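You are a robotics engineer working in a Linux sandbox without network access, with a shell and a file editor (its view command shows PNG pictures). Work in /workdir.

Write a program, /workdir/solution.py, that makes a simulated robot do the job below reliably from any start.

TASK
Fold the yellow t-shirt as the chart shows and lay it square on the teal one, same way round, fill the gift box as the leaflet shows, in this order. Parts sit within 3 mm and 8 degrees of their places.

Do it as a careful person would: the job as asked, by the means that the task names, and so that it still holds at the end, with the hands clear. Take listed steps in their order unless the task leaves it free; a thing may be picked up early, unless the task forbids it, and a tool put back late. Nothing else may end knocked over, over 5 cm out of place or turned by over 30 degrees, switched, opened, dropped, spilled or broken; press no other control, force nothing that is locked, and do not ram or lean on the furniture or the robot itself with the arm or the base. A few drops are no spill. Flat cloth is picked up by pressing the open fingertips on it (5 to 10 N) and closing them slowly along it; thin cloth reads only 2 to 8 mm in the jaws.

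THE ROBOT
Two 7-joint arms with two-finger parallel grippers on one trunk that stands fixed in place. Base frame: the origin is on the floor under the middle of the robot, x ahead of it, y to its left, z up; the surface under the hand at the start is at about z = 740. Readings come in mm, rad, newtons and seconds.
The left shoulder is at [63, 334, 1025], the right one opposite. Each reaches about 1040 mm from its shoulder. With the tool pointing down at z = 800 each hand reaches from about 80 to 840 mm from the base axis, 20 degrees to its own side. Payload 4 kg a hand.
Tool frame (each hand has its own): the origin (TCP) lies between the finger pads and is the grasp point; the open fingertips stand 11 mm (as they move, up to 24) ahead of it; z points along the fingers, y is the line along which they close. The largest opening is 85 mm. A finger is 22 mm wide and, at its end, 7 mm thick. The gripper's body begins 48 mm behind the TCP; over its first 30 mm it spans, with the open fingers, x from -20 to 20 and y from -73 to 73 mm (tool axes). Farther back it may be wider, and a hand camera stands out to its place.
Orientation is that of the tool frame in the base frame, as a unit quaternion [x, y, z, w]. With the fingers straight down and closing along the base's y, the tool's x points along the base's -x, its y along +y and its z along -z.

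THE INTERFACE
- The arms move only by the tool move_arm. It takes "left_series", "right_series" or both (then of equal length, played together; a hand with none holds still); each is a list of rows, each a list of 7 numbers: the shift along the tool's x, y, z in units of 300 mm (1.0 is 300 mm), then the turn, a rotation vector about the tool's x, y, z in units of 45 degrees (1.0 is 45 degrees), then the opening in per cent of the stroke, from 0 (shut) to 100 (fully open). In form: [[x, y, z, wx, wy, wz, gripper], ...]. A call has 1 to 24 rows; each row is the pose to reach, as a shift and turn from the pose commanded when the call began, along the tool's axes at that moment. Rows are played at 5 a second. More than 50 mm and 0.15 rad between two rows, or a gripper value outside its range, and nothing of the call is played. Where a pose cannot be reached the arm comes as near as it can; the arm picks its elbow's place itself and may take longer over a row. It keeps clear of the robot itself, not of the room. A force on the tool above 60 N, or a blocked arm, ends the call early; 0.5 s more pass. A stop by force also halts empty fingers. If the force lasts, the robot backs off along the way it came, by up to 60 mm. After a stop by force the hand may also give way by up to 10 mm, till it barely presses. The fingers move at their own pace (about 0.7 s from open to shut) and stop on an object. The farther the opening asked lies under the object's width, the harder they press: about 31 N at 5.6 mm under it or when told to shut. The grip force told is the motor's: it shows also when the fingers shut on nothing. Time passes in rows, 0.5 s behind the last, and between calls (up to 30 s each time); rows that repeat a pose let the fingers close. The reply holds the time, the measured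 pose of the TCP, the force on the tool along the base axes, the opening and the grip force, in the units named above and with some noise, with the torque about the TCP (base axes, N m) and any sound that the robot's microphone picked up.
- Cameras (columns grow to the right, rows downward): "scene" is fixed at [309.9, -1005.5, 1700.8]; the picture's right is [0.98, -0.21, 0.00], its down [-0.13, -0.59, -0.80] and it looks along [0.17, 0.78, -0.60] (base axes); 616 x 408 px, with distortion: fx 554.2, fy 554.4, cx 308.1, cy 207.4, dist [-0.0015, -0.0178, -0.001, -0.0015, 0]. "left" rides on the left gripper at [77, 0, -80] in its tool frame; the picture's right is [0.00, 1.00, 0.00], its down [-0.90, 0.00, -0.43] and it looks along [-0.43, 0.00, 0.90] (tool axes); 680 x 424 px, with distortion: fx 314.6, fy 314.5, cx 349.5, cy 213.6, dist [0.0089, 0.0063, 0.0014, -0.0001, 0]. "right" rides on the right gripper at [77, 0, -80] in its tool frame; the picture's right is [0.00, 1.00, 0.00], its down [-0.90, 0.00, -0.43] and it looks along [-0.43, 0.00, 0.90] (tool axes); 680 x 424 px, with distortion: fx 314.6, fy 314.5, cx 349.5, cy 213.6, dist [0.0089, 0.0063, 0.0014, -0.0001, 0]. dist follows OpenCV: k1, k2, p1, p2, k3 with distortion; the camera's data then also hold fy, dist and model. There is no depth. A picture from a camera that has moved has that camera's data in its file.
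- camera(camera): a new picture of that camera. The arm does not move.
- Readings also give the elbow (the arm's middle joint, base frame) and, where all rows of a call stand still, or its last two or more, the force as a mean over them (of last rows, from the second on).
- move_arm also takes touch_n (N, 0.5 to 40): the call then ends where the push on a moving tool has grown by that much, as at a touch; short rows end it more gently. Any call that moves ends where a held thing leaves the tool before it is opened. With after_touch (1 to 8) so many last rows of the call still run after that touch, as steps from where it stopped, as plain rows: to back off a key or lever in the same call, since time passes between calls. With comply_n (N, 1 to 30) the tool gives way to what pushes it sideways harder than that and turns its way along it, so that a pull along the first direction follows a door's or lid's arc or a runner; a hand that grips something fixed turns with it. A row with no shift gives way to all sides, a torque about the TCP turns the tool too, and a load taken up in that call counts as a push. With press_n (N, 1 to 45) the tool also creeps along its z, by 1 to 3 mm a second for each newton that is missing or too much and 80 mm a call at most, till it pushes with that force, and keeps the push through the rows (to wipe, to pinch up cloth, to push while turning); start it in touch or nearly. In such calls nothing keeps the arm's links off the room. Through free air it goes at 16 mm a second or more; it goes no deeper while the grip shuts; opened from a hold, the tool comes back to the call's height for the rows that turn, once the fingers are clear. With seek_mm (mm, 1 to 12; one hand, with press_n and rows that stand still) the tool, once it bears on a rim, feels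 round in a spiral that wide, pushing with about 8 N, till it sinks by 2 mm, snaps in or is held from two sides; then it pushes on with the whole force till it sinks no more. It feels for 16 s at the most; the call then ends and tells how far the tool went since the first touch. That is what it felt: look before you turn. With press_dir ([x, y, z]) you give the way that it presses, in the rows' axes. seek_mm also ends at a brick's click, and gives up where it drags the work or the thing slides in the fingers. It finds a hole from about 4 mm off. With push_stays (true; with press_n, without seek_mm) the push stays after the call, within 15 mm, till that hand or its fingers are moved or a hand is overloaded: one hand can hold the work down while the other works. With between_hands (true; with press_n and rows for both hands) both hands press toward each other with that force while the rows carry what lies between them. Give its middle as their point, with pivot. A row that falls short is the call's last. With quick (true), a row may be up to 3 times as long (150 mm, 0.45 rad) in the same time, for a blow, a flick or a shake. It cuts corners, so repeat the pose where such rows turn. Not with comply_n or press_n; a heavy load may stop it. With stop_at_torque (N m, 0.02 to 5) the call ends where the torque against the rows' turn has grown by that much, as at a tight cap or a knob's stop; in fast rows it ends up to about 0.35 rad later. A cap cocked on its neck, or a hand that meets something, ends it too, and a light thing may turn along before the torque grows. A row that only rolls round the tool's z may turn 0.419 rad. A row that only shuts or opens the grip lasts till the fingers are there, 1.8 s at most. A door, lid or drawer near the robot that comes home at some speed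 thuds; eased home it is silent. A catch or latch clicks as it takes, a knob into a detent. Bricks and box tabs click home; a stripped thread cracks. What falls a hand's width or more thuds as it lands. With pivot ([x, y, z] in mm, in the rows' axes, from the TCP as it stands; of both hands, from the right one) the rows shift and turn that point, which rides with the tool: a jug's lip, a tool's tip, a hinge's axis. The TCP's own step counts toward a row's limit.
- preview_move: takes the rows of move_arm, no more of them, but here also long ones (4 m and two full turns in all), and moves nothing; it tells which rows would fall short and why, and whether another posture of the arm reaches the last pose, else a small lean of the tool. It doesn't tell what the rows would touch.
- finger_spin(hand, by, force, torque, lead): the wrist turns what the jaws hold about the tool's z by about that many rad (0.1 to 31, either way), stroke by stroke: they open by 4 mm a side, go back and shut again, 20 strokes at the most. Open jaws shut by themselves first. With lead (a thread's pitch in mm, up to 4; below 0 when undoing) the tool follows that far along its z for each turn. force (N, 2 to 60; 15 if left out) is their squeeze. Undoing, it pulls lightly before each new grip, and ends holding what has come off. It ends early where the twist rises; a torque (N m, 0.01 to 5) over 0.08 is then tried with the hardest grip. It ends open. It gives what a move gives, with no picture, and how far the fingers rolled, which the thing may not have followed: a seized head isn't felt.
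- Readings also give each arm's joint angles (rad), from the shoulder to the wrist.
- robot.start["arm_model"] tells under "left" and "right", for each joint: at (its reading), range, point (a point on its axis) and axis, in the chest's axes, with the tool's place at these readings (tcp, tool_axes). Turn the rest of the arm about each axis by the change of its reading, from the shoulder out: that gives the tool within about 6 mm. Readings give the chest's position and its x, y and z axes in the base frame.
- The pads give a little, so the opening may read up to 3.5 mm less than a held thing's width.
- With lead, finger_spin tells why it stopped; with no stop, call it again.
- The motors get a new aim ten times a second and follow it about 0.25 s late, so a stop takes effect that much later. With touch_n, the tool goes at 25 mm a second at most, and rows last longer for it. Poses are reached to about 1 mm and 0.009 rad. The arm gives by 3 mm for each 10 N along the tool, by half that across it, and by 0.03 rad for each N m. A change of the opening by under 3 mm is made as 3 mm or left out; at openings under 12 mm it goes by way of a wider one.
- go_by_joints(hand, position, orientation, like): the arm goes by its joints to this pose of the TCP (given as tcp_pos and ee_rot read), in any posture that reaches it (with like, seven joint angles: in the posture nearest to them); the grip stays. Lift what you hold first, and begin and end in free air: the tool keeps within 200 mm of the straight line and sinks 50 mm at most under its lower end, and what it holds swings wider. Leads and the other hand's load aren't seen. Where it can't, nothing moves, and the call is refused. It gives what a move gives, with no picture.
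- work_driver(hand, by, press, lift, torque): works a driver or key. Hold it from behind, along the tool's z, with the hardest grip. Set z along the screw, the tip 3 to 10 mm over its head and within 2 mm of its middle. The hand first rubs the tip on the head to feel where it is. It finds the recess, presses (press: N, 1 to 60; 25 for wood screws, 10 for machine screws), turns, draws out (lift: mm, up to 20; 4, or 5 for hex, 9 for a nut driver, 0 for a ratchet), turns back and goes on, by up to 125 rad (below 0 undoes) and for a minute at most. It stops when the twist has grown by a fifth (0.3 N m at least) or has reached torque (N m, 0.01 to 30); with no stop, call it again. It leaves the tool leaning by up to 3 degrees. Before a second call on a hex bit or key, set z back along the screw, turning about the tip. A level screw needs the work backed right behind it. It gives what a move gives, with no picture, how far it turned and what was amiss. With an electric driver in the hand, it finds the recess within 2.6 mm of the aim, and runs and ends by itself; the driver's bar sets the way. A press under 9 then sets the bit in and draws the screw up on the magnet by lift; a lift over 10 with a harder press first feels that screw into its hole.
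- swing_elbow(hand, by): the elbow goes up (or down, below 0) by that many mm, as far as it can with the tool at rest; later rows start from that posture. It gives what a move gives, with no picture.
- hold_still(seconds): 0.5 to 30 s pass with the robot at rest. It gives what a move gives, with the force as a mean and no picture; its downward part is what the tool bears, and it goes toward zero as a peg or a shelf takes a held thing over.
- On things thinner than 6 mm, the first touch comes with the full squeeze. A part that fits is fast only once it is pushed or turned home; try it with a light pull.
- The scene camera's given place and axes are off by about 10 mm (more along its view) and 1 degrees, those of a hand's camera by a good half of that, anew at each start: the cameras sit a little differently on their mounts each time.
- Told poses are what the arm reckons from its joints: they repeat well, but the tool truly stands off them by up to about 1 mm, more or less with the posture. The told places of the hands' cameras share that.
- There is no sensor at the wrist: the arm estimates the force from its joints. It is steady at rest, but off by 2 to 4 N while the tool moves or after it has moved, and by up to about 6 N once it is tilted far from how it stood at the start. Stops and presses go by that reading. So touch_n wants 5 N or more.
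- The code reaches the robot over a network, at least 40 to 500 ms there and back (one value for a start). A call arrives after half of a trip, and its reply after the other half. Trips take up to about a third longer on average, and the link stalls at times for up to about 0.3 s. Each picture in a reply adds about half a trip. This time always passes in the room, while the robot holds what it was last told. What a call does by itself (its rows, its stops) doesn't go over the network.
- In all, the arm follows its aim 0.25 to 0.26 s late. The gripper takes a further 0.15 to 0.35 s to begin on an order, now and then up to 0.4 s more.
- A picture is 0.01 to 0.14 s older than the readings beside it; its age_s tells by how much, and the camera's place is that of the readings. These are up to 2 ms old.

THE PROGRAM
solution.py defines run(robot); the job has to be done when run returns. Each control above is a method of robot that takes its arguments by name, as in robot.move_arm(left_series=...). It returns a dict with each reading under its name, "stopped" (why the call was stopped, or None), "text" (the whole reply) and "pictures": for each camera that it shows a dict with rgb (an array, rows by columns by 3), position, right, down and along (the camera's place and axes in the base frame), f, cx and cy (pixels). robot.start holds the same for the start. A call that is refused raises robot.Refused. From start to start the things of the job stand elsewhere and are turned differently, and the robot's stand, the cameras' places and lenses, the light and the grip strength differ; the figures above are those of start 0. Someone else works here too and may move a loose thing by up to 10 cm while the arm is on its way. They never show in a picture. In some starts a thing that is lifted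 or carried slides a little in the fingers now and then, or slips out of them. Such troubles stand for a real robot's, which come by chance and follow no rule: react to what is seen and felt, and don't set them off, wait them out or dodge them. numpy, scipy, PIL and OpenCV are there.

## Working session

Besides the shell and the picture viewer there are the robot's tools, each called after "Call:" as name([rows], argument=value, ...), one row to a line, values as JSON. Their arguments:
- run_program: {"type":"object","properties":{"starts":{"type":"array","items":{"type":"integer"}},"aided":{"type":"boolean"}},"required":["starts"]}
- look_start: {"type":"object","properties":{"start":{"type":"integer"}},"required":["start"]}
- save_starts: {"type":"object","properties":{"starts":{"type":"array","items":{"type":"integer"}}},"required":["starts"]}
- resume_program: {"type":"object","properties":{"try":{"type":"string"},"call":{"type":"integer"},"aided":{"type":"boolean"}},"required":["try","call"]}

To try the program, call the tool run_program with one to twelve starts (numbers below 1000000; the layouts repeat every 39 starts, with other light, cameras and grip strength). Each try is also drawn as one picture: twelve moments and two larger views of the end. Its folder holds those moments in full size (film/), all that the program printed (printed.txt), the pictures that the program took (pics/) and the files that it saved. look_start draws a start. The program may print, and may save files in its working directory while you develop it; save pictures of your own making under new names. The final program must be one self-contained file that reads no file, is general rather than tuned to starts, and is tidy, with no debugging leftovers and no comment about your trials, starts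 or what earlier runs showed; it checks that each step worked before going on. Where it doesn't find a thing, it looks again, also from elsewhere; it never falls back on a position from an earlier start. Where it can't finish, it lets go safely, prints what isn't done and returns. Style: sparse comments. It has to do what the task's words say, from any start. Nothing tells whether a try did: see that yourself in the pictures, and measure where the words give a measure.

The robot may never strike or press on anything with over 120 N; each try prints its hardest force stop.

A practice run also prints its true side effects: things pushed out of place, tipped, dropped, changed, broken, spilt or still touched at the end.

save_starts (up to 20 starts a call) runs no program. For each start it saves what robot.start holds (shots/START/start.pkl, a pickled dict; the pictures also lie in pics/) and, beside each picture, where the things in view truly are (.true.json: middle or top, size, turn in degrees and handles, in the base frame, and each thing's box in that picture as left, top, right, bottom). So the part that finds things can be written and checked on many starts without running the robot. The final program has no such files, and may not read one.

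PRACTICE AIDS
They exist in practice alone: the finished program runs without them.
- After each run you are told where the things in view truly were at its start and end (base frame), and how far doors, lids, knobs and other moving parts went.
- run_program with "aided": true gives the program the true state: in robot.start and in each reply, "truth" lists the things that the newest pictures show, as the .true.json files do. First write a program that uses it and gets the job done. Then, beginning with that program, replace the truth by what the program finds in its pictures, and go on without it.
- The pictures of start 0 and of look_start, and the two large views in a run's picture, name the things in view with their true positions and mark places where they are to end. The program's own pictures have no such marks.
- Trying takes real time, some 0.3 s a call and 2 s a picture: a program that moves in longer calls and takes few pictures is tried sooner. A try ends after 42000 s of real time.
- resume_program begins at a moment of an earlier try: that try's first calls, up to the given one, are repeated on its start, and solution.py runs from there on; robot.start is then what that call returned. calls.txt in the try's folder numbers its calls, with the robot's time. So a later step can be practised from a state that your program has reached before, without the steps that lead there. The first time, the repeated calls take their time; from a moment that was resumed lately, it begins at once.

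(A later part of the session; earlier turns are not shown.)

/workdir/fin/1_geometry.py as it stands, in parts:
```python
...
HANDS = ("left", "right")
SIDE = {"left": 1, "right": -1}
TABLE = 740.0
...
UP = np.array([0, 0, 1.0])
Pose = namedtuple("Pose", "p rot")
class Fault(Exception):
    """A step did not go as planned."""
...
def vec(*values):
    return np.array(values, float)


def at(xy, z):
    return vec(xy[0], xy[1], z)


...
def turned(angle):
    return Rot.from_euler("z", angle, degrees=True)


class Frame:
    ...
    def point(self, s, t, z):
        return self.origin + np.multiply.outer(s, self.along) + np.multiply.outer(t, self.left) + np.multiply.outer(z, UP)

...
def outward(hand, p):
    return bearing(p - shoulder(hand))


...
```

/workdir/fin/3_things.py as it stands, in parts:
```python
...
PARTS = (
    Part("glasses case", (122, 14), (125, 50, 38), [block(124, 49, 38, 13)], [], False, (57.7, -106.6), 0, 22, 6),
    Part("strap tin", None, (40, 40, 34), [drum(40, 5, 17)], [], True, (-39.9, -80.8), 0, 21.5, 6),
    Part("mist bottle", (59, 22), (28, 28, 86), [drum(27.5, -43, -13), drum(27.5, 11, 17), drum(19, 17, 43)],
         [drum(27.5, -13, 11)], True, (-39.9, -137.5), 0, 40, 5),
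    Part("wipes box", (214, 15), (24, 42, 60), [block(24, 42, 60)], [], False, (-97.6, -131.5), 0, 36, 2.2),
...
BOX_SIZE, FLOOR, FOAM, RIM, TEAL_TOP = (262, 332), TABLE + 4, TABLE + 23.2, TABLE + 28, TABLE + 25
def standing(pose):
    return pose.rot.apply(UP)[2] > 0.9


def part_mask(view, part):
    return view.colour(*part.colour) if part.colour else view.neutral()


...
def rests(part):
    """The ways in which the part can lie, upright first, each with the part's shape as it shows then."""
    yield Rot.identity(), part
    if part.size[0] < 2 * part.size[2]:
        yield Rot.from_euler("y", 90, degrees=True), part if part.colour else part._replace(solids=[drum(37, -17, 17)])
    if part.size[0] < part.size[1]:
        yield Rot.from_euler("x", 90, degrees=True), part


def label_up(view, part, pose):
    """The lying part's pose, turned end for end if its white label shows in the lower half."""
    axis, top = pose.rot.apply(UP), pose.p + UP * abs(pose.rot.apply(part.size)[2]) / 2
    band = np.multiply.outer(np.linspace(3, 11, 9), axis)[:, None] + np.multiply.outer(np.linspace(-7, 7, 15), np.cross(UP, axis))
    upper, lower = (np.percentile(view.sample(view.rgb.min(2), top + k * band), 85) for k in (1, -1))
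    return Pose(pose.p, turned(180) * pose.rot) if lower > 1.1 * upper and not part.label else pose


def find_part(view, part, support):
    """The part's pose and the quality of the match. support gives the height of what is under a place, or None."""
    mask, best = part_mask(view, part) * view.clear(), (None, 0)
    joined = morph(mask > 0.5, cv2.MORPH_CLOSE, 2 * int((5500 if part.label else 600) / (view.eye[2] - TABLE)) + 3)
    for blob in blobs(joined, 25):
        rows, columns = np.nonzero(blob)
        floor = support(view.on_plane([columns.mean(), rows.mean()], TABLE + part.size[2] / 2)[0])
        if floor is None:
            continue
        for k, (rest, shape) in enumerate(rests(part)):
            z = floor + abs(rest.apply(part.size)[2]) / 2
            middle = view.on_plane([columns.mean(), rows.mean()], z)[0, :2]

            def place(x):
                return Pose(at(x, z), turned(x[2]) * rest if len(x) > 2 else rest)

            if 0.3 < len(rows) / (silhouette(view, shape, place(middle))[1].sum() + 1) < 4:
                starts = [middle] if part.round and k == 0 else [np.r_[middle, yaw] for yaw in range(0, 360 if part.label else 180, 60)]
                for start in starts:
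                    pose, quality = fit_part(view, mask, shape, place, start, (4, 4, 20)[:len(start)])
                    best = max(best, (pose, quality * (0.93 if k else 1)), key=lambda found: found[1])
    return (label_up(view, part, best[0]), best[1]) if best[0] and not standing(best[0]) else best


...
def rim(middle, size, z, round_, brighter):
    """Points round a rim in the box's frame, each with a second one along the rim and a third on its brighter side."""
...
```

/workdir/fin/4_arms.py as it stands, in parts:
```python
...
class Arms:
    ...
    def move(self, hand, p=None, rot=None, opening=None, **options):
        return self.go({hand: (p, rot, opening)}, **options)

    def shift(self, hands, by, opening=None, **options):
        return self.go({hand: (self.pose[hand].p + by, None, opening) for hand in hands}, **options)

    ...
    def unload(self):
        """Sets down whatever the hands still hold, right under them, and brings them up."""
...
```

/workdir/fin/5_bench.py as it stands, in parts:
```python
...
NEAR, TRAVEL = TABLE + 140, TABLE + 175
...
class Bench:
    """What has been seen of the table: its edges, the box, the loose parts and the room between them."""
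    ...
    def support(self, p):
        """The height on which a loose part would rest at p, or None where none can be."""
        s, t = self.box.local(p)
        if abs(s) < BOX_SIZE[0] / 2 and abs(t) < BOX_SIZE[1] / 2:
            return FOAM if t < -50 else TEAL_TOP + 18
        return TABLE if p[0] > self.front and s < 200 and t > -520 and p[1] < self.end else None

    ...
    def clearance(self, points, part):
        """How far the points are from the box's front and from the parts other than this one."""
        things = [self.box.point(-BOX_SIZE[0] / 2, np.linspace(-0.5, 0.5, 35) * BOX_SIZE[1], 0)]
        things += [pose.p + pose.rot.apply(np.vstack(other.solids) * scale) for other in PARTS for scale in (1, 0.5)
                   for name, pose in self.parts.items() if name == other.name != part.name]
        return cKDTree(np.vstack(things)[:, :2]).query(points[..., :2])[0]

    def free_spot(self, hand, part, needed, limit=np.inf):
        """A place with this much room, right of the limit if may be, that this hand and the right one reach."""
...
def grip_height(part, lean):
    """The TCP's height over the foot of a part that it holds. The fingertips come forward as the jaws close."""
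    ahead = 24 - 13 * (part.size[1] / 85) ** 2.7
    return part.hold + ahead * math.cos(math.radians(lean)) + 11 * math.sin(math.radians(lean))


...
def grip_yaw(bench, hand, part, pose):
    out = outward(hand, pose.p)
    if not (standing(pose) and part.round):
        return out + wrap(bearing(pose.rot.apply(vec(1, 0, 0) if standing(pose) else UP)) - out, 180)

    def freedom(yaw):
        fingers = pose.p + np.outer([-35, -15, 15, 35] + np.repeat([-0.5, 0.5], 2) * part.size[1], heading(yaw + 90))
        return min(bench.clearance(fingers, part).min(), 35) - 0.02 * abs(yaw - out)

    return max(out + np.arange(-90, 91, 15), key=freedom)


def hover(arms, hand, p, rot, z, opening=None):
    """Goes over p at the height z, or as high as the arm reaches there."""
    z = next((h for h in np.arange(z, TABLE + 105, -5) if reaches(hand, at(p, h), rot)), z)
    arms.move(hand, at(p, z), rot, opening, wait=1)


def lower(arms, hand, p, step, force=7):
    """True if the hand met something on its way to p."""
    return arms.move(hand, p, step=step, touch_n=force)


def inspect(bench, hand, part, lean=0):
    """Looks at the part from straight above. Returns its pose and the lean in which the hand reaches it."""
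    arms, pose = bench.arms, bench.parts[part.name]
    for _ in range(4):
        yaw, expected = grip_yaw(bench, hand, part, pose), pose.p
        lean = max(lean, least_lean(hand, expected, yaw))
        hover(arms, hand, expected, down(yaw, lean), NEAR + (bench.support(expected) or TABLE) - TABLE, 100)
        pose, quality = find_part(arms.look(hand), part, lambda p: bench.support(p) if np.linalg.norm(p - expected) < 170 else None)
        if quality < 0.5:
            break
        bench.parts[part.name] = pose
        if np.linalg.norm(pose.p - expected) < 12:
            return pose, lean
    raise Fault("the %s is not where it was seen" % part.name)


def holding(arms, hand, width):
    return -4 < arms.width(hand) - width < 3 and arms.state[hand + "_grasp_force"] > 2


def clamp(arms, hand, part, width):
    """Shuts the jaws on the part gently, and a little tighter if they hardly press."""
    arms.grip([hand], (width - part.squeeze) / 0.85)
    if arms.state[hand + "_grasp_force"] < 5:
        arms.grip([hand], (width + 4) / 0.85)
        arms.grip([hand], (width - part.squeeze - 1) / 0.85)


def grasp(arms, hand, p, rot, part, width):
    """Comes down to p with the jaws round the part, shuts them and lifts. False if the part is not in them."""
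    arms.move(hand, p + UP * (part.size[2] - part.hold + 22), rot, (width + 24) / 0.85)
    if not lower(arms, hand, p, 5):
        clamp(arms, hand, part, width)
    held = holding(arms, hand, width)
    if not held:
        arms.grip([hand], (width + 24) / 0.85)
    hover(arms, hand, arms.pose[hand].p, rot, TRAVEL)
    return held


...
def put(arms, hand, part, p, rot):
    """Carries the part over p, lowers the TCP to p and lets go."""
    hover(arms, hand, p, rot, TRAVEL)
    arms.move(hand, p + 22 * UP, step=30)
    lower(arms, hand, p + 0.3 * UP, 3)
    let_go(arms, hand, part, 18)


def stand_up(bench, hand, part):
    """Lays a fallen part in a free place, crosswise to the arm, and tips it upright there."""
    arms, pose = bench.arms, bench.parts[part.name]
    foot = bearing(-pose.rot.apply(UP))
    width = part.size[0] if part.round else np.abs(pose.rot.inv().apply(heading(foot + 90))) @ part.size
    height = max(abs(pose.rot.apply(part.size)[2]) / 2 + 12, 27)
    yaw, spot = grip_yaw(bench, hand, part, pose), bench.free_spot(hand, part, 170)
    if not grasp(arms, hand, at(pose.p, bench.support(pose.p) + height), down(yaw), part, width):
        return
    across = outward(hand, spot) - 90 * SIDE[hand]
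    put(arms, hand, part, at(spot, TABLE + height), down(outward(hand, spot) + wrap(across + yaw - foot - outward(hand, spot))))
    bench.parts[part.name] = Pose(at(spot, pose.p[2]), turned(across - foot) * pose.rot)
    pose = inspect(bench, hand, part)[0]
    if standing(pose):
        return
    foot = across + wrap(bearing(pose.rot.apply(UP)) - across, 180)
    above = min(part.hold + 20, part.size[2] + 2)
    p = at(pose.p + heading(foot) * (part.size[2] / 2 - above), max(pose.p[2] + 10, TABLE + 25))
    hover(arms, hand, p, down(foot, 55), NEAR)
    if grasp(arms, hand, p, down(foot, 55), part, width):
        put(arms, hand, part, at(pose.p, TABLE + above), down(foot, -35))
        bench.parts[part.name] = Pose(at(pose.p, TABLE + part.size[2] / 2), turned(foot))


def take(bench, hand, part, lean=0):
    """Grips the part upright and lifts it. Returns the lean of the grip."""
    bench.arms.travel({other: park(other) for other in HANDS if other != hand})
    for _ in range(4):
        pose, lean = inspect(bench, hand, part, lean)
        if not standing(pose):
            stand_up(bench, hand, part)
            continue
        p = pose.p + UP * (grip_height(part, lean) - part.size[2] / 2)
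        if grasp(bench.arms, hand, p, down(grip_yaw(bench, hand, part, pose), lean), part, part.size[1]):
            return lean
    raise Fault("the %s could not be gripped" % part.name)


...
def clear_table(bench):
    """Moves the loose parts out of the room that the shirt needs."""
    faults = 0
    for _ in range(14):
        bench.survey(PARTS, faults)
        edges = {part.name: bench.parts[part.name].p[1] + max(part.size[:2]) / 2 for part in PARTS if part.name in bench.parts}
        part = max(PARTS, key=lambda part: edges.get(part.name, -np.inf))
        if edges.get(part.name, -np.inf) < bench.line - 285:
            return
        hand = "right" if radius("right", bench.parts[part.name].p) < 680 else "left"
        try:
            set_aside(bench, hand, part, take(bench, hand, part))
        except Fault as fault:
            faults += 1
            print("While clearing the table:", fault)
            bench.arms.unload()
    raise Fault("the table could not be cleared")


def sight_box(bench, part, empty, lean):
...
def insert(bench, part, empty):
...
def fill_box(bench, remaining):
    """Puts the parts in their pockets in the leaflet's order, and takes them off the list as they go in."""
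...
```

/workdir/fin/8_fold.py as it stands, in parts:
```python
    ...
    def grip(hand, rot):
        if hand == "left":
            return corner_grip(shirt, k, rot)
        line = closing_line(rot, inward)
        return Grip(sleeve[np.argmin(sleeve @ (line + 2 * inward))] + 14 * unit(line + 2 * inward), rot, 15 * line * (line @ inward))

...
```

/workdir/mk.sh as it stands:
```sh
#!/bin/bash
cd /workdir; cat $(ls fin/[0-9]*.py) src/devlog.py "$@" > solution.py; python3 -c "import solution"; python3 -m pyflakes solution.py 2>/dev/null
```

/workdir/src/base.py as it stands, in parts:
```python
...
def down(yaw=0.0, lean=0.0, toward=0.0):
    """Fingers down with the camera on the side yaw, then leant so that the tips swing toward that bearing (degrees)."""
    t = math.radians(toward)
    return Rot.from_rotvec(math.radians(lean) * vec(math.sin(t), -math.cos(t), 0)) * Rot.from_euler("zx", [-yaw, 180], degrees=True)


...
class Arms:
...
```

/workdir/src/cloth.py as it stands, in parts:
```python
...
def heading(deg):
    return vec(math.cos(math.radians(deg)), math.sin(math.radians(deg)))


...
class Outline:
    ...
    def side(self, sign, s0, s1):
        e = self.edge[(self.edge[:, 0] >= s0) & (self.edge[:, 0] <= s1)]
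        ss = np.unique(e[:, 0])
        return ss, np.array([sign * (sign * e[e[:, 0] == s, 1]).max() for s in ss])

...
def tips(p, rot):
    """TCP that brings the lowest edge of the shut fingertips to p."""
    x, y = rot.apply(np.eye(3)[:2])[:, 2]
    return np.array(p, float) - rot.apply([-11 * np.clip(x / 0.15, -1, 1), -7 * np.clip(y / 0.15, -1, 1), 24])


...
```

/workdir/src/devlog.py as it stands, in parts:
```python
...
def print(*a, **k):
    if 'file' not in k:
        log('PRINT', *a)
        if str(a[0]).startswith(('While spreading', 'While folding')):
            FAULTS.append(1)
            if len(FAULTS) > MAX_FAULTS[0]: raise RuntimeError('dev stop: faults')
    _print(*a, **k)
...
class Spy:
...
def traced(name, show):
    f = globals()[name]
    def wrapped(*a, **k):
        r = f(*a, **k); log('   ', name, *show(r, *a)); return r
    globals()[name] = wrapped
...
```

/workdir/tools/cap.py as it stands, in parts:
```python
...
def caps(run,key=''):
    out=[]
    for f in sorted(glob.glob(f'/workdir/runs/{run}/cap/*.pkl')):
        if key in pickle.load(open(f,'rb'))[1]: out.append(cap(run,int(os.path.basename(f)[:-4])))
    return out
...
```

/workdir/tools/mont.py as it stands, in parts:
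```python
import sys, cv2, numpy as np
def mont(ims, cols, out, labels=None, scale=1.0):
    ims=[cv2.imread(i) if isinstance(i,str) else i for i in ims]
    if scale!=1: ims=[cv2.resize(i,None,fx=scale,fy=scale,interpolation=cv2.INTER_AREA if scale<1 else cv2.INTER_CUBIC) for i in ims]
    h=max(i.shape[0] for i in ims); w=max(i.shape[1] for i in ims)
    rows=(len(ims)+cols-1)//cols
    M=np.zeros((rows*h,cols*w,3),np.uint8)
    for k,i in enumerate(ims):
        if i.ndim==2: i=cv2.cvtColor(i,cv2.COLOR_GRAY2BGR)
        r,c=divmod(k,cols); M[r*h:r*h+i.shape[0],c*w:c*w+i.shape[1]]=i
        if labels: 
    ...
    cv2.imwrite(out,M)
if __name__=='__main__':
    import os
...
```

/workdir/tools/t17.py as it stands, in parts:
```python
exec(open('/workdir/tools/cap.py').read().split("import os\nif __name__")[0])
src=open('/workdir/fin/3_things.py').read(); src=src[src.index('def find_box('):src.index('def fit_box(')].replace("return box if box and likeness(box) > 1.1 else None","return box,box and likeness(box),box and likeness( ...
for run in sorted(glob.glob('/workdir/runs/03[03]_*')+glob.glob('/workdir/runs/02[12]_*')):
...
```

```bash
cd /workdir && cp -r fin fin_034 && python3 - <<'E'
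import re
def sub(f,a,b):
    s=open(f).read(); assert s.count(a)==1,(f,a,s.count(a)); open(f,'w').write(s.replace(a,b))
f='fin/3_things.py'
sub(f,"    if part.size[0] < part.size[1]:\n        yield","    if not part.round:\n        yield")
sub(f,'''def part_mask(view, part):''','''def height(part, rot):
    return abs(rot.apply(part.size)[2])


def part_mask(view, part):''')
sub(f,"pose.p + UP * abs(pose.rot.apply(part.size)[2]) / 2","pose.p + UP * height(part, pose.rot) / 2")
sub(f,"floor + abs(rest.apply(part.size)[2]) / 2","floor + height(part, rest) / 2")
f='fin/5_bench.py'
sub(f,'''        """How far the points are from the box's front and from the parts other than this one."""
        things = [self.box.point(-BOX_SIZE[0] / 2, np.linspace(-0.5, 0.5, 35) * BOX_SIZE[1], 0)]
        things += [pose.p + pose.rot.apply(np.vstack(other.solids) * scale) for other in PARTS for scale in (1, 0.5)
                   for name, pose in self.parts.items() if name == other.name != part.name]
''','''        """How far the points are from the box's walls and from the parts other than this one."""
        things = [self.box.point(*rim((0, 0), BOX_SIZE, RIM, False, 1)[:, 0].T)]
        things += [pose.p + pose.rot.apply(np.vstack(other.solids) * (scale, 1, scale)) for other in PARTS for scale in (1, 0.6, 0.2)
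                   for name, pose in self.parts.items() if name == other.name != part.name]
''')
sub(f,'''def hover(arms, hand, p, rot, z, opening=None):''','''def finger_room(bench, hand, part):
    """The part's width between the jaws, and the room for a finger on its tighter side."""
    pose = bench.parts[part.name]
    across = heading(grip_yaw(bench, hand, part, pose) + 90)
    width = part.size[0] if part.round else np.abs(pose.rot.inv().apply(across)) @ part.size
    return width, bench.clearance(pose.p + np.outer((-0.5, 0.5), width * across), part).min()


def hover(arms, hand, p, rot, z, opening=None):''')
sub(f,'''def grasp(arms, hand, p, rot, part, width):
    """Comes down to p with the jaws round the part, shuts them and lifts. False if the part is not in them."""
    arms.move(hand, p + UP * (part.size[2] - part.hold + 22), rot, (width + 24) / 0.85)
    if not lower(arms, hand, p, 5):
        clamp(arms, hand, part, width)
    held = holding(arms, hand, width)
    if not held:
        arms.grip([hand], (width + 24) / 0.85)
''','''def grasp(bench, hand, part, p, rot):
    """Comes down to p with the jaws round the part, shuts them and lifts. False if the part is not in them."""
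    arms, (width, room) = bench.arms, finger_room(bench, hand, part)
    opening = (width + 2 * np.clip(room - 11, 4, 12)) / 0.85
    arms.move(hand, p + UP * (part.size[2] - part.hold + 22), rot, opening)
    if not lower(arms, hand, p, 5):
        clamp(arms, hand, part, width)
    held = holding(arms, hand, width)
    if not held:
        arms.grip([hand], opening)
''')
sub(f,'''    width = part.size[0] if part.round else np.abs(pose.rot.inv().apply(heading(foot + 90))) @ part.size
    height = max(abs(pose.rot.apply(part.size)[2]) / 2 + 12, 27)
''','''    level = max(height(part, pose.rot) / 2 + 12, 27)
''')
sub(f,"grasp(arms, hand, at(pose.p, bench.support(pose.p) + height), down(yaw), part, width)","grasp(bench, hand, part, pose.p + UP * (level - height(part, pose.rot) / 2), down(yaw))")
sub(f,"at(spot, TABLE + height)","at(spot, TABLE + level)")
sub(f,"grasp(arms, hand, p, down(foot, 55), part, width)","grasp(bench, hand, part, p, down(foot, 55))")
sub(f,"grasp(bench.arms, hand, p, down(grip_yaw(bench, hand, part, pose), lean), part, part.size[1])","grasp(bench, hand, part, p, down(grip_yaw(bench, hand, part, pose), lean))")
sub(f,'''def take(bench, hand, part, lean=0):''','''def drag(bench, hand, part, lean):
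    """Draws a low part by its top toward its freer side. That also rolls a flat one off its narrow side."""
    arms, pose = bench.arms, bench.parts[part.name]
    yaw, top = grip_yaw(bench, hand, part, pose), pose.p + UP * height(part, pose.rot) / 2

    def room(way):
        return bench.clearance(pose.p + np.outer((20, 45, 70), way), part).min() if bench.support(pose.p + 90 * way) else -1

    arms.move(hand, *tips(top + 15 * UP, down(yaw, lean)), 0, wait=3)
    lower(arms, hand, arms.pose[hand].p - 19 * UP, 3)
    arms.shift([hand], 40 * max(heading(yaw + 90), heading(yaw - 90), key=room), step=5, press_n=7)
    hover(arms, hand, *arms.pose[hand], NEAR)


def take(bench, hand, part, lean=0):''')
sub(f,'''    for _ in range(4):
        pose, lean = inspect(bench, hand, part, lean)
        if not standing(pose):
            stand_up(bench, hand, part)
            continue
        p = pose.p + UP * (grip_height(part, lean) - part.size[2] / 2)
        if grasp(''','''    for attempt in range(5):
        pose, lean = inspect(bench, hand, part, lean)
        p = pose.p + UP * (grip_height(part, lean) - part.size[2] / 2)
        hemmed_in = attempt < 2 and height(part, pose.rot) < 45 and finger_room(bench, hand, part)[1] < 13
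        if hemmed_in or height(part, pose.rot) > part.size[2] + 10:
            drag(bench, hand, part, lean)
        elif not standing(pose):
            stand_up(bench, hand, part)
        elif grasp(''')
sub(f,'''            bench.arms.unload()
    raise Fault("the table could not be cleared")''','''            bench.arms.unload()
            if faults == 3:
                break
    raise Fault("the table could not be cleared")''')
E
ls src; cat > src/devres.py <<'E'


def resumed(robot, run_name):
    arms = Arms(Spy(robot))
    arms.opening = {h: 0 if arms.width(h) < 9 else min(arms.width(h) / 0.85, 100) for h in HANDS}
    arms.optics = pickle.load(open('/workdir/runs/%s/optics.pkl' % run_name, 'rb'))
    bench = Bench.__new__(Bench)
    bench.arms, bench.box, bench.parts, bench.middle = arms, None, {}, 0.0
    return arms, bench
E
grep -n 'optics' src/*.py | head; sed -n 40,44p runs/034_start68/calls.txt
```

```text
base.py
calib.py
cloth.py
d23.py
d24.py
d25.py
d26.py
d27.py
d30.py
dev.py
devcloth.py
devfull.py
devlog.py
exp1.py
exp10.py
exp11.py
exp12.py
exp13.py
exp2.py
exp3.py
exp4.py
exp5.py
exp6.py
exp7.py
exp8.py
exp9.py
keys.py
kin.py
partsonly.py
vision0.py
src/d23.py:9:    pickle.dump(arms.optics, open('optics.pkl', 'wb'))
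src/d24.py:15:    pickle.dump(arms.optics, open('optics.pkl', 'wb'))
src/d26.py:5:    pickle.dump(arms.optics, open('optics.pkl', 'wb'))
src/devfull.py:39:    pickle.dump(bench.arms.optics, open('optics.pkl', 'wb')); _clear(bench)
src/devres.py:6:    arms.optics = pickle.load(open('/workdir/runs/%s/optics.pkl' % run_name, 'rb'))
src/partsonly.py:6:    pickle.dump(arms.optics, open('optics.pkl', 'wb'))
40 77.0 s move_arm
41 78.3 s move_arm
42 81.7 s move_arm
43 85.4 s go_by_joints
44 85.6 s camera
```

```bash
cd /workdir && cat > tools/t21.py <<'E'
import sys; sys.argv=sys.argv[:1]
sys.path.insert(0,'/workdir/tools')
from cap import *
part=PARTS[0]
for run in sorted(glob.glob('/workdir/runs/03[34]*')):
    r=os.path.basename(run); out=[]
    for v in caps(r,'inspect')[:14]:
        t=[x for k,x in v.truth.items() if 'glasses case' in k and 'small' in k]
        if not t: continue
        c=np.array(t[0]['centre']); tcp=np.array(v.last[v.hand+'_tcp_pos'])
        if np.linalg.norm((c-tcp)[:2])>20: continue
        pose,q=find_part(v,part,lambda p: TABLE if np.linalg.norm(p-c)<170 else None)
        out.append((v.n,t[0]['tilt'],int(height(part,pose.rot)+.5),(pose.p-c).round(1).tolist(),round(float(q),2)))
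    print(r,out)
E
python3 tools/t21.py
cat > src/d35.py <<'E'
traced('finger_room', lambda r, b, h, part: (part.name, *r))
def run(robot):
    arms, bench = resumed(robot, '034_start68')
    arms.unload(); clear_table(bench); remaining = list(PARTS); fill_box(bench, remaining); print(len(remaining))
E
./mk.sh src/devres.py src/d35.py
```

```text
033_start29 []
033_start41 [(185, 0, 38, [-1.1, -0.0, 0.0], 0.97)]
033_start46 [(201, 0, 38, [-0.6, -0.9, 0.0], 0.97)]
033_start48 [(55, 0, 38, [0.0, -0.7, 0.0], 0.97), (273, 0, 38, [-0.5, 0.2, 0.0], 0.97)]
033_start62 [(210, 0, 38, [-0.1, -0.6, 0.0], 0.97)]
033_start74 [(34, 0, 38, [-0.5, -0.0, 0.0], 0.97), (198, 0, 38, [0.9, 0.9, 0.0], 0.97)]
034_start44 [(187, 0, 38, [-0.7, 0.1, 0.0], 0.97)]
034_start54 [(36, 0, 38, [-1.7, -0.1, 0.0], 0.97), (185, 0, 38, [-1.3, -0.5, 0.0], 0.97)]
034_start61 [(36, 0, 38, [0.4, -0.2, 0.0], 0.97), (184, 0, 38, [0.0, 0.0, 0.0], 0.97)]
034_start63 [(34, 0, 38, [-0.1, -0.5, 0.0], 0.97), (186, 0, 38, [-0.5, -0.1, 0.0], 0.97)]
034_start67 [(17, 0, 38, [0.5, -0.9, 0.0], 0.97), (51, 0, 38, [-0.8, 0.4, 0.0], 0.97), (219, 0, 38, [-0.6, 0.3, 0.0], 0.97)]
034_start68 [(37, 0, 38, [-0.6, -1.1, 0.0], 0.97), (49, 90, 50, [-0.2, -2.2, 0.0], 0.89), (58, 90, 50, [0.5, -1.8, 0.0], 0.9), (67, 90, 50, [-0.9, -1.8, 0.0], 0.89), (76, 90, 50, [-0.6, -1.0, 0.0], 0.89), (89, 90, 50, [-0.1, -1.5, 0.0], 0.89), (98, 90, 50, [-0.5, -1.4, 0.0], 0.89), (1011, 90, 50, [-0.1, -2.4, 0.0], 0.89), (1020, 90, 50, [-0.1, -1.4, 0.0], 0.89), (1029, 90, 50, [0.0, -1.9, 0.0], 0.89), (1038, 90, 50, [-0.4, -1.9, 0.0], 0.89), (1051, 90, 50, [-0.0, -2.5, 0.0], 0.89), (1060, 90, 50, [-0.5, -1.4, 0.0], 0.89)]
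```

Call:
resume_program(try="034_start68", call=41, aided=true)

```text
start 68: the program crashed; ended at 285 s after 133 calls; force stops 0; side effects: none; picture: runs/035_start68/film.png
truly, at the start (base frame, mm): yellow t-shirt middle [695.0, 474.0, 761.0], its own corners (two of the hem, then the upper outer ends) [[660.0, 463.0, 751.0], [685.0, 475.0, 741.0], [727.0, 428.0, 741.0], [608.0, 519.0, 741.0]], the middle of its top edge [722.0, 527.0, 743.0], 22% lying open; small glasses case middle [542.0, 70.0, 759.0], turned 2.0 degrees; strap tin middle [495.0, -226.0, 757.0], turned 71.0 degrees; lens mist bottle middle [533.0, -100.0, 783.0], turned 115.0 degrees; sun stick middle [453.0, 13.0, 771.0], turned -19.0 degrees; wipes box middle [535.0, 233.0, 770.0], turned 14.0 degrees; gift box middle [720.0, -30.0, 754.0], turned -90.0 degrees; folded teal t-shirt middle [717.0, 25.0, 754.0], turned -90.0 degrees; blue cloth middle [666.0, -292.0, 762.0], its own corners [[679.0, -345.0, 740.0], [778.0, -297.0, 740.0], [721.0, -346.0, 771.0], [630.0, -225.0, 740.0]], 20% lying open
truly, at the end (base frame, mm): yellow t-shirt middle [695.0, 474.0, 761.0], its own corners (two of the hem, then the upper outer ends) [[660.0, 463.0, 751.0], [685.0, 475.0, 741.0], [727.0, 428.0, 741.0], [608.0, 519.0, 741.0]], the middle of its top edge [722.0, 527.0, 743.0], 22% lying open; small glasses case middle [542.0, 584.0, 765.0], turned -155.0 degrees; strap tin middle [495.0, -226.0, 757.0], turned 71.0 degrees; lens mist bottle middle [533.0, -100.0, 783.0], turned 115.0 degrees; sun stick middle [453.0, 13.0, 771.0], turned -19.0 degrees; wipes box middle [440.0, -90.0, 770.0], turned 82.0 degrees
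While clearing the table: the glasses case could not be gripped
While clearing the table: the glasses case could not be gripped
While clearing the table: the glasses case could not be gripped
Traceback (most recent call last):
  File "solution.py", line 1566, in run
    arms.unload(); clear_table(bench); remaining = list(PARTS); fill_box(bench, remaining); print(len(remaining))
                   ~~~~~~~~~~~^^^^^^^
  File "solution.py", line 863, in clear_table
    raise Fault("the table could not be cleared")
<run_path>.Fault: the table could not be cleared
```

```bash
cd /workdir && grep -v 'find_part [smw]' runs/035_start68/log.txt | cut -c1-200 | head -40; rm -f view/a.png; python3 tools/cap.py 035_start68 4 0.55 inspect
```

```text
1 t82 r56 move travel:582<survey:644 | l [520.9, 165.1, 1275.8] F[-2, 1, 0] w84.8 g0 e1432 | r [519.6, -164.8, 1276.4] F[0, -2, 0] w85.2 g0 e1435
2 t82 r57 came survey:645<clear_table:849 left
3 t82 r58 came survey:645<clear_table:849 right
    find_box [719.0, -31.7, 0.0] -0.07
    find_part glasses case [559.7, 70.1, 765.0] err [-0.3, -2.9, 0.0] False 0.85
    find_part glasses case [560.2, 73.3, 765.0] err [0.2, 0.3, 0.0] False 0.88
4 t87 r62 move travel:582<take:826 | l [379.7, 540.2, 1039.3] F[0, -1, 2] w84.8 g0 e1437
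5 t90 r64 move hover:722<inspect:736 | r [560.1, 73.5, 879.5] F[0, -1, 2] w85.2 g0 e1273
6 t90 r64 came inspect:737<take:828 right
    find_part glasses case [558.2, 73.0, 765.0] err [-1.8, -0.0, 0.0] False 0.81
7 t92 r65 move drag:818<take:832 | r [557.8, 73.2, 829.3] F[-2, -1, 3] w0.0 g36 e1259
8 t94 r67 move lower:727<drag:819 | r [558.5, 73.7, 813.8] F[-1, -2, 8] w0.0 g35 e1252
9 t97 r69 move drag:820<take:832 | r [558.5, 113.4, 813.7] F[-1, 0, 8] w0.0 g35 e1228
10 t98 r71 move hover:722<drag:821 | r [557.2, 113.3, 876.7] F[1, -1, -1] w0.0 g36 e1247
11 t99 r72 move hover:722<inspect:736 | r [556.2, 72.8, 876.9] F[2, -3, -1] w85.2 g0 e1273
12 t99 r72 came inspect:737<take:828 right
    find_part glasses case [557.9, 114.0, 765.0] err [-2.1, 1.0, 0.0] False 0.83
13 t101 r73 move hover:722<inspect:736 | r [556.3, 114.3, 876.0] F[1, 2, 1] w85.2 g0 e1244
14 t101 r74 came inspect:737<take:828 right
    find_part glasses case [559.0, 113.2, 765.0] err [-1.0, 0.2, 0.0] False 0.83
15 t103 r75 move drag:818<take:832 | r [557.4, 113.1, 825.0] F[0, -2, 0] w0.0 g34 e1227
16 t105 r77 move lower:727<drag:819 | r [558.0, 113.4, 813.8] F[-1, -2, 3] w0.0 g34 e1222 !! stopped in row 7 (right hand): the force on the tool changed by as much as was asked; the commanded pose no
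17 t107 r80 move drag:820<take:832 | r [556.9, 152.6, 813.8] F[-1, -3, 7] w0.0 g35 e1190
18 t109 r81 move hover:722<drag:821 | r [555.9, 153.1, 866.4] F[2, 0, 2] w0.0 g34 e1202
19 t110 r82 move hover:722<inspect:736 | r [557.7, 113.7, 876.3] F[0, -1, 0] w85.2 g0 e1245
20 t110 r83 came inspect:737<take:828 right
    find_part glasses case [558.9, 153.6, 765.0] err [-1.1, 0.6, 0.0] False 0.85
21 t112 r84 move hover:722<inspect:736 | r [557.9, 154.3, 876.6] F[1, 0, 1] w85.2 g0 e1222
22 t112 r84 came inspect:737<take:828 right
    find_part glasses case [559.3, 152.7, 765.0] err [-0.7, -0.3, 0.0] False 0.85
23 t114 r86 move drag:818<take:832 | r [561.3, 152.6, 825.0] F[-1, -1, 0] w0.0 g37 e1206
24 t116 r87 move lower:727<drag:819 | r [561.5, 153.0, 814.3] F[1, -1, 2] w0.0 g35 e1202 !! stopped in row 7 (right hand): the force on the tool changed by as much as was asked; the commanded pose now
25 t119 r90 move drag:820<take:832 | r [560.0, 193.6, 814.3] F[0, -4, 8] w0.0 g35 e1154
26 t120 r91 move hover:722<drag:821 | r [559.3, 193.3, 875.2] F[3, -1, 1] w0.0 g36 e1157
27 t121 r92 move hover:722<inspect:736 | r [558.9, 152.2, 874.2] F[-1, 0, 3] w85.2 g0 e1225
28 t121 r93 came inspect:737<take:828 right
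    find_part glasses case [556.5, 192.9, 765.0] err [-1.5, 0.9, 0.0] False 0.87
29 t123 r94 move hover:722<inspect:736 | r [555.8, 193.1, 874.3] F[1, -1, 0] w85.2 g0 e1216
30 t123 r94 came inspect:737<take:828 right
    find_part glasses case [556.1, 192.1, 765.0] err [-1.9, 0.1, 0.0] False 0.87
```

View /workdir/view/a.png

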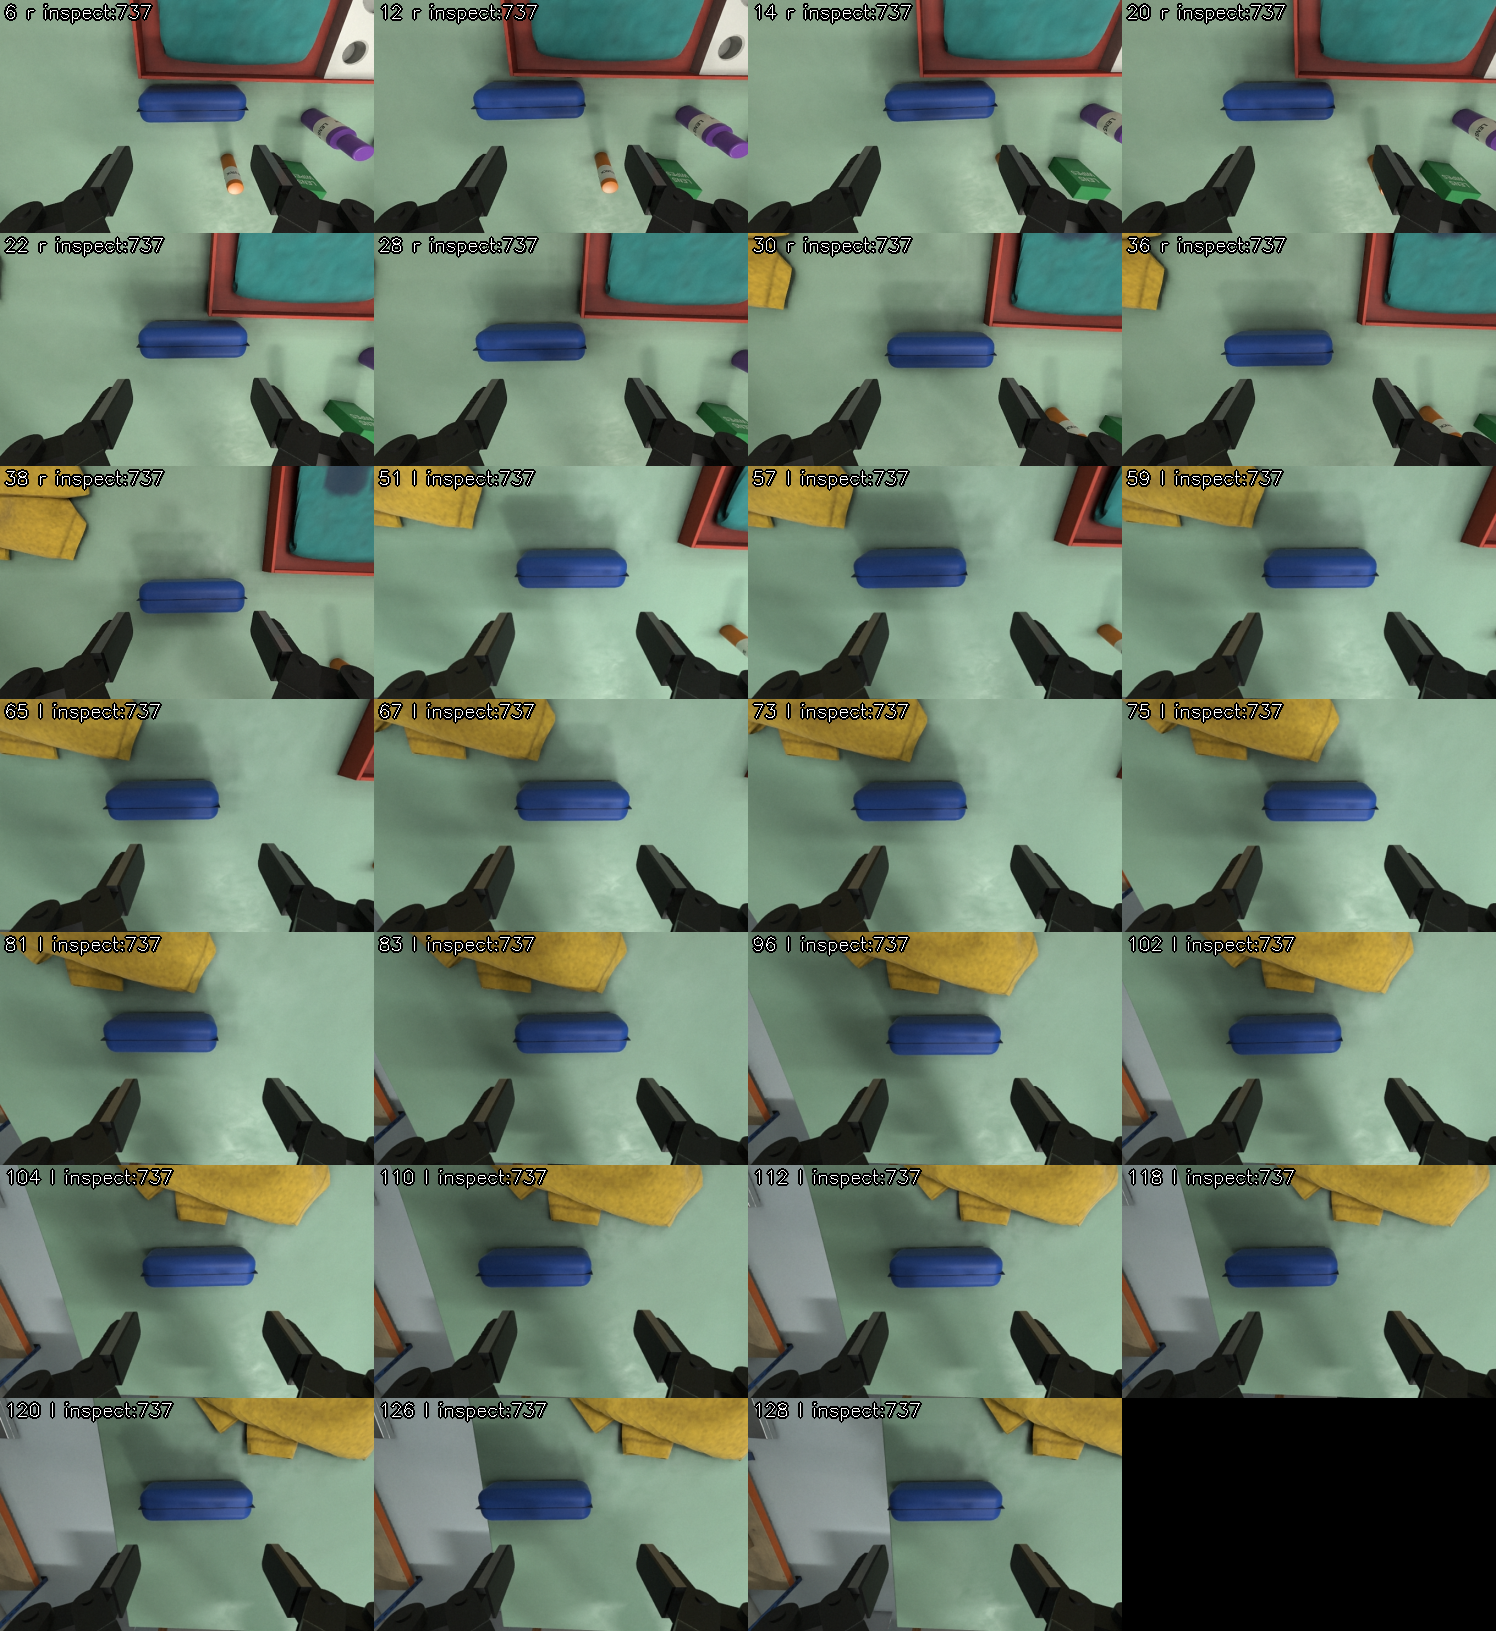

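```bash
cd /workdir && cat > tools/ed.py <<'E'
def sub(f,a,b):
    import glob
    f=glob.glob('/workdir/fin/%s_*.py'%f)[0] if isinstance(f,int) else f
    s=open(f).read(); assert s.count(a)==1,(f,a,s.count(a)); open(f,'w').write(s.replace(a,b))
E
python3 - <<'E'
exec(open('/workdir/tools/ed.py').read())
sub(3,'''def height(part, rot):''','''def squat(part):
    return part.size[0] > 2 * part.size[2]


def height(part, rot):''')
sub(3,"    if part.size[0] < 2 * part.size[2]:\n","    if not squat(part):\n")
sub(5,"vec(1, 0, 0) if standing(pose) else UP","vec(1, 0, 0) if standing(pose) or squat(part) else UP")
sub(5,"if hemmed_in or height(part, pose.rot) > part.size[2] + 10:","if hemmed_in or (squat(part) and not standing(pose)):")
sub(5,"rolls a flat one off","rolls a squat one off")
E
./mk.sh src/devres.py src/d35.py
```

```text
(no output)
```

Call:
resume_program(try="034_start68", call=41, aided=true)

```text
start 68: the program crashed; ended at 275 s after 131 calls; force stops 0; side effects: none; picture: runs/036_start68/film.png
truly, at the start (base frame, mm): yellow t-shirt middle [695.0, 474.0, 761.0], its own corners (two of the hem, then the upper outer ends) [[660.0, 463.0, 751.0], [685.0, 475.0, 741.0], [727.0, 428.0, 741.0], [608.0, 519.0, 741.0]], the middle of its top edge [722.0, 527.0, 743.0], 22% lying open; small glasses case middle [542.0, 70.0, 759.0], turned 2.0 degrees; strap tin middle [495.0, -226.0, 757.0], turned 71.0 degrees; lens mist bottle middle [533.0, -100.0, 783.0], turned 115.0 degrees; sun stick middle [453.0, 13.0, 771.0], turned -19.0 degrees; wipes box middle [535.0, 233.0, 770.0], turned 14.0 degrees; gift box middle [720.0, -30.0, 754.0], turned -90.0 degrees; folded teal t-shirt middle [717.0, 25.0, 754.0], turned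 -90.0 degrees; blue cloth middle [666.0, -292.0, 762.0], its own corners [[679.0, -345.0, 740.0], [778.0, -297.0, 740.0], [721.0, -346.0, 771.0], [630.0, -225.0, 740.0]], 20% lying open
truly, at the end (base frame, mm): yellow t-shirt middle [695.0, 474.0, 761.0], its own corners (two of the hem, then the upper outer ends) [[660.0, 463.0, 751.0], [685.0, 475.0, 741.0], [727.0, 428.0, 741.0], [608.0, 519.0, 741.0]], the middle of its top edge [722.0, 527.0, 743.0], 22% lying open; small glasses case middle [453.0, 67.0, 765.0], turned -175.0 degrees; strap tin middle [495.0, -226.0, 757.0], turned 71.0 degrees; lens mist bottle middle [533.0, -100.0, 783.0], turned 115.0 degrees; sun stick middle [354.0, -9.0, 771.0], turned -12.0 degrees; wipes box middle [440.0, -90.0, 770.0], turned 82.0 degrees; folded teal t-shirt middle [717.0, 25.0, 754.0], turned -90.0 degrees; gift box middle [720.0, -30.0, 754.0], turned -90.0 degrees; blue cloth middle [666.0, -292.0, 762.0], its own corners [[679.0, -345.0, 740.0], [778.0, -297.0, 740.0], [721.0, -346.0, 771.0], [630.0, -225.0, 740.0]], 20% lying open
While clearing the table: the glasses case could not be gripped
While clearing the table: the glasses case could not be gripped
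While clearing the table: the glasses case could not be gripped
Traceback (most recent call last):
  File "solution.py", line 1570, in run
    arms.unload(); clear_table(bench); remaining = list(PARTS); fill_box(bench, remaining); print(len(remaining))
                   ~~~~~~~~~~~^^^^^^^
  File "solution.py", line 867, in clear_table
    raise Fault("the table could not be cleared")
<run_path>.Fault: the table could not be cleared
```

```bash
cd /workdir && python3 - <<'E'
exec(open('/workdir/tools/ed.py').read())
sub(5,'''    """Draws a low part by its top toward its freer side. That also rolls a squat one off its narrow side."""''','''    """Draws a low part by its top toward its freer side."""''')
sub(5,'''        hemmed_in = attempt < 2 and height(part, pose.rot) < 45 and finger_room(bench, hand, part)[1] < 13
        if hemmed_in or (squat(part) and not standing(pose)):
            drag(bench, hand, part, lean)
        elif not standing(pose):
            stand_up(bench, hand, part)
''','''        if attempt < 2 and height(part, pose.rot) < 55 and finger_room(bench, hand, part)[1] < 13:
            drag(bench, hand, part, lean)
        elif not standing(pose):
            (lay_flat if squat(part) else stand_up)(bench, hand, part)
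''')
sub(5,'''def drag(bench''','''def lay_flat(bench, hand, part):
    """Takes a part that stands on its narrow side to a free place, and sets it down there leaning past its balance."""
    pose, spot = bench.parts[part.name], bench.free_spot(hand, part, 170)
    out = outward(hand, spot)
    if grasp(bench, hand, part, pose.p + 24 * UP, down(grip_yaw(bench, hand, part, pose))):
        put(bench.arms, hand, part, spot + 42 * UP, down(out, 48, out - 90 * SIDE[hand]))
        bench.parts[part.name] = Pose(spot + UP * part.size[2] / 2, turned(out))


def drag(bench''')
E
./mk.sh src/devres.py src/d35.py
```

```text
(no output)
```

Call:
resume_program(try="034_start68", call=41, aided=true)

```text
start 68: the program ran to its end; ended at 345 s after 166 calls; force stops 0; side effects: none; picture: runs/037_start68/film.png
truly, at the start (base frame, mm): yellow t-shirt middle [695.0, 474.0, 761.0], its own corners (two of the hem, then the upper outer ends) [[660.0, 463.0, 751.0], [685.0, 475.0, 741.0], [727.0, 428.0, 741.0], [608.0, 519.0, 741.0]], the middle of its top edge [722.0, 527.0, 743.0], 22% lying open; small glasses case middle [542.0, 70.0, 759.0], turned 2.0 degrees; strap tin middle [495.0, -226.0, 757.0], turned 71.0 degrees; lens mist bottle middle [533.0, -100.0, 783.0], turned 115.0 degrees; sun stick middle [453.0, 13.0, 771.0], turned -19.0 degrees; wipes box middle [535.0, 233.0, 770.0], turned 14.0 degrees; gift box middle [720.0, -30.0, 754.0], turned -90.0 degrees; folded teal t-shirt middle [717.0, 25.0, 754.0], turned -90.0 degrees; blue cloth middle [666.0, -292.0, 762.0], its own corners [[679.0, -345.0, 740.0], [778.0, -297.0, 740.0], [721.0, -346.0, 771.0], [630.0, -225.0, 740.0]], 20% lying open
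truly, at the end (base frame, mm): yellow t-shirt middle [695.0, 474.0, 761.0], its own corners (two of the hem, then the upper outer ends) [[660.0, 463.0, 751.0], [685.0, 475.0, 741.0], [727.0, 428.0, 741.0], [608.0, 519.0, 741.0]], the middle of its top edge [722.0, 527.0, 743.0], 22% lying open; small glasses case middle [778.0, -137.0, 765.0], turned -90.0 degrees; strap tin middle [682.0, -111.0, 763.0], turned 62.0 degrees; lens mist bottle middle [682.0, -169.0, 789.0], turned 103.0 degrees; sun stick middle [623.0, -106.0, 777.0], turned 30.0 degrees; wipes box middle [623.0, -163.0, 776.0], turned 90.0 degrees; gift box middle [721.0, -30.0, 754.0], turned -90.0 degrees; folded teal t-shirt middle [718.0, 25.0, 754.0], turned -90.0 degrees; blue cloth middle [666.0, -292.0, 762.0], its own corners [[679.0, -345.0, 740.0], [778.0, -297.0, 740.0], [721.0, -346.0, 771.0], [630.0, -225.0, 740.0]], 20% lying open; gift box leaflet middle [951.0, -20.0, 873.0], turned -90.0 degrees
While filling the box: stopped in row 4 (right hand): the held thing left the tool; the commanded pose is now the measured one
0
```

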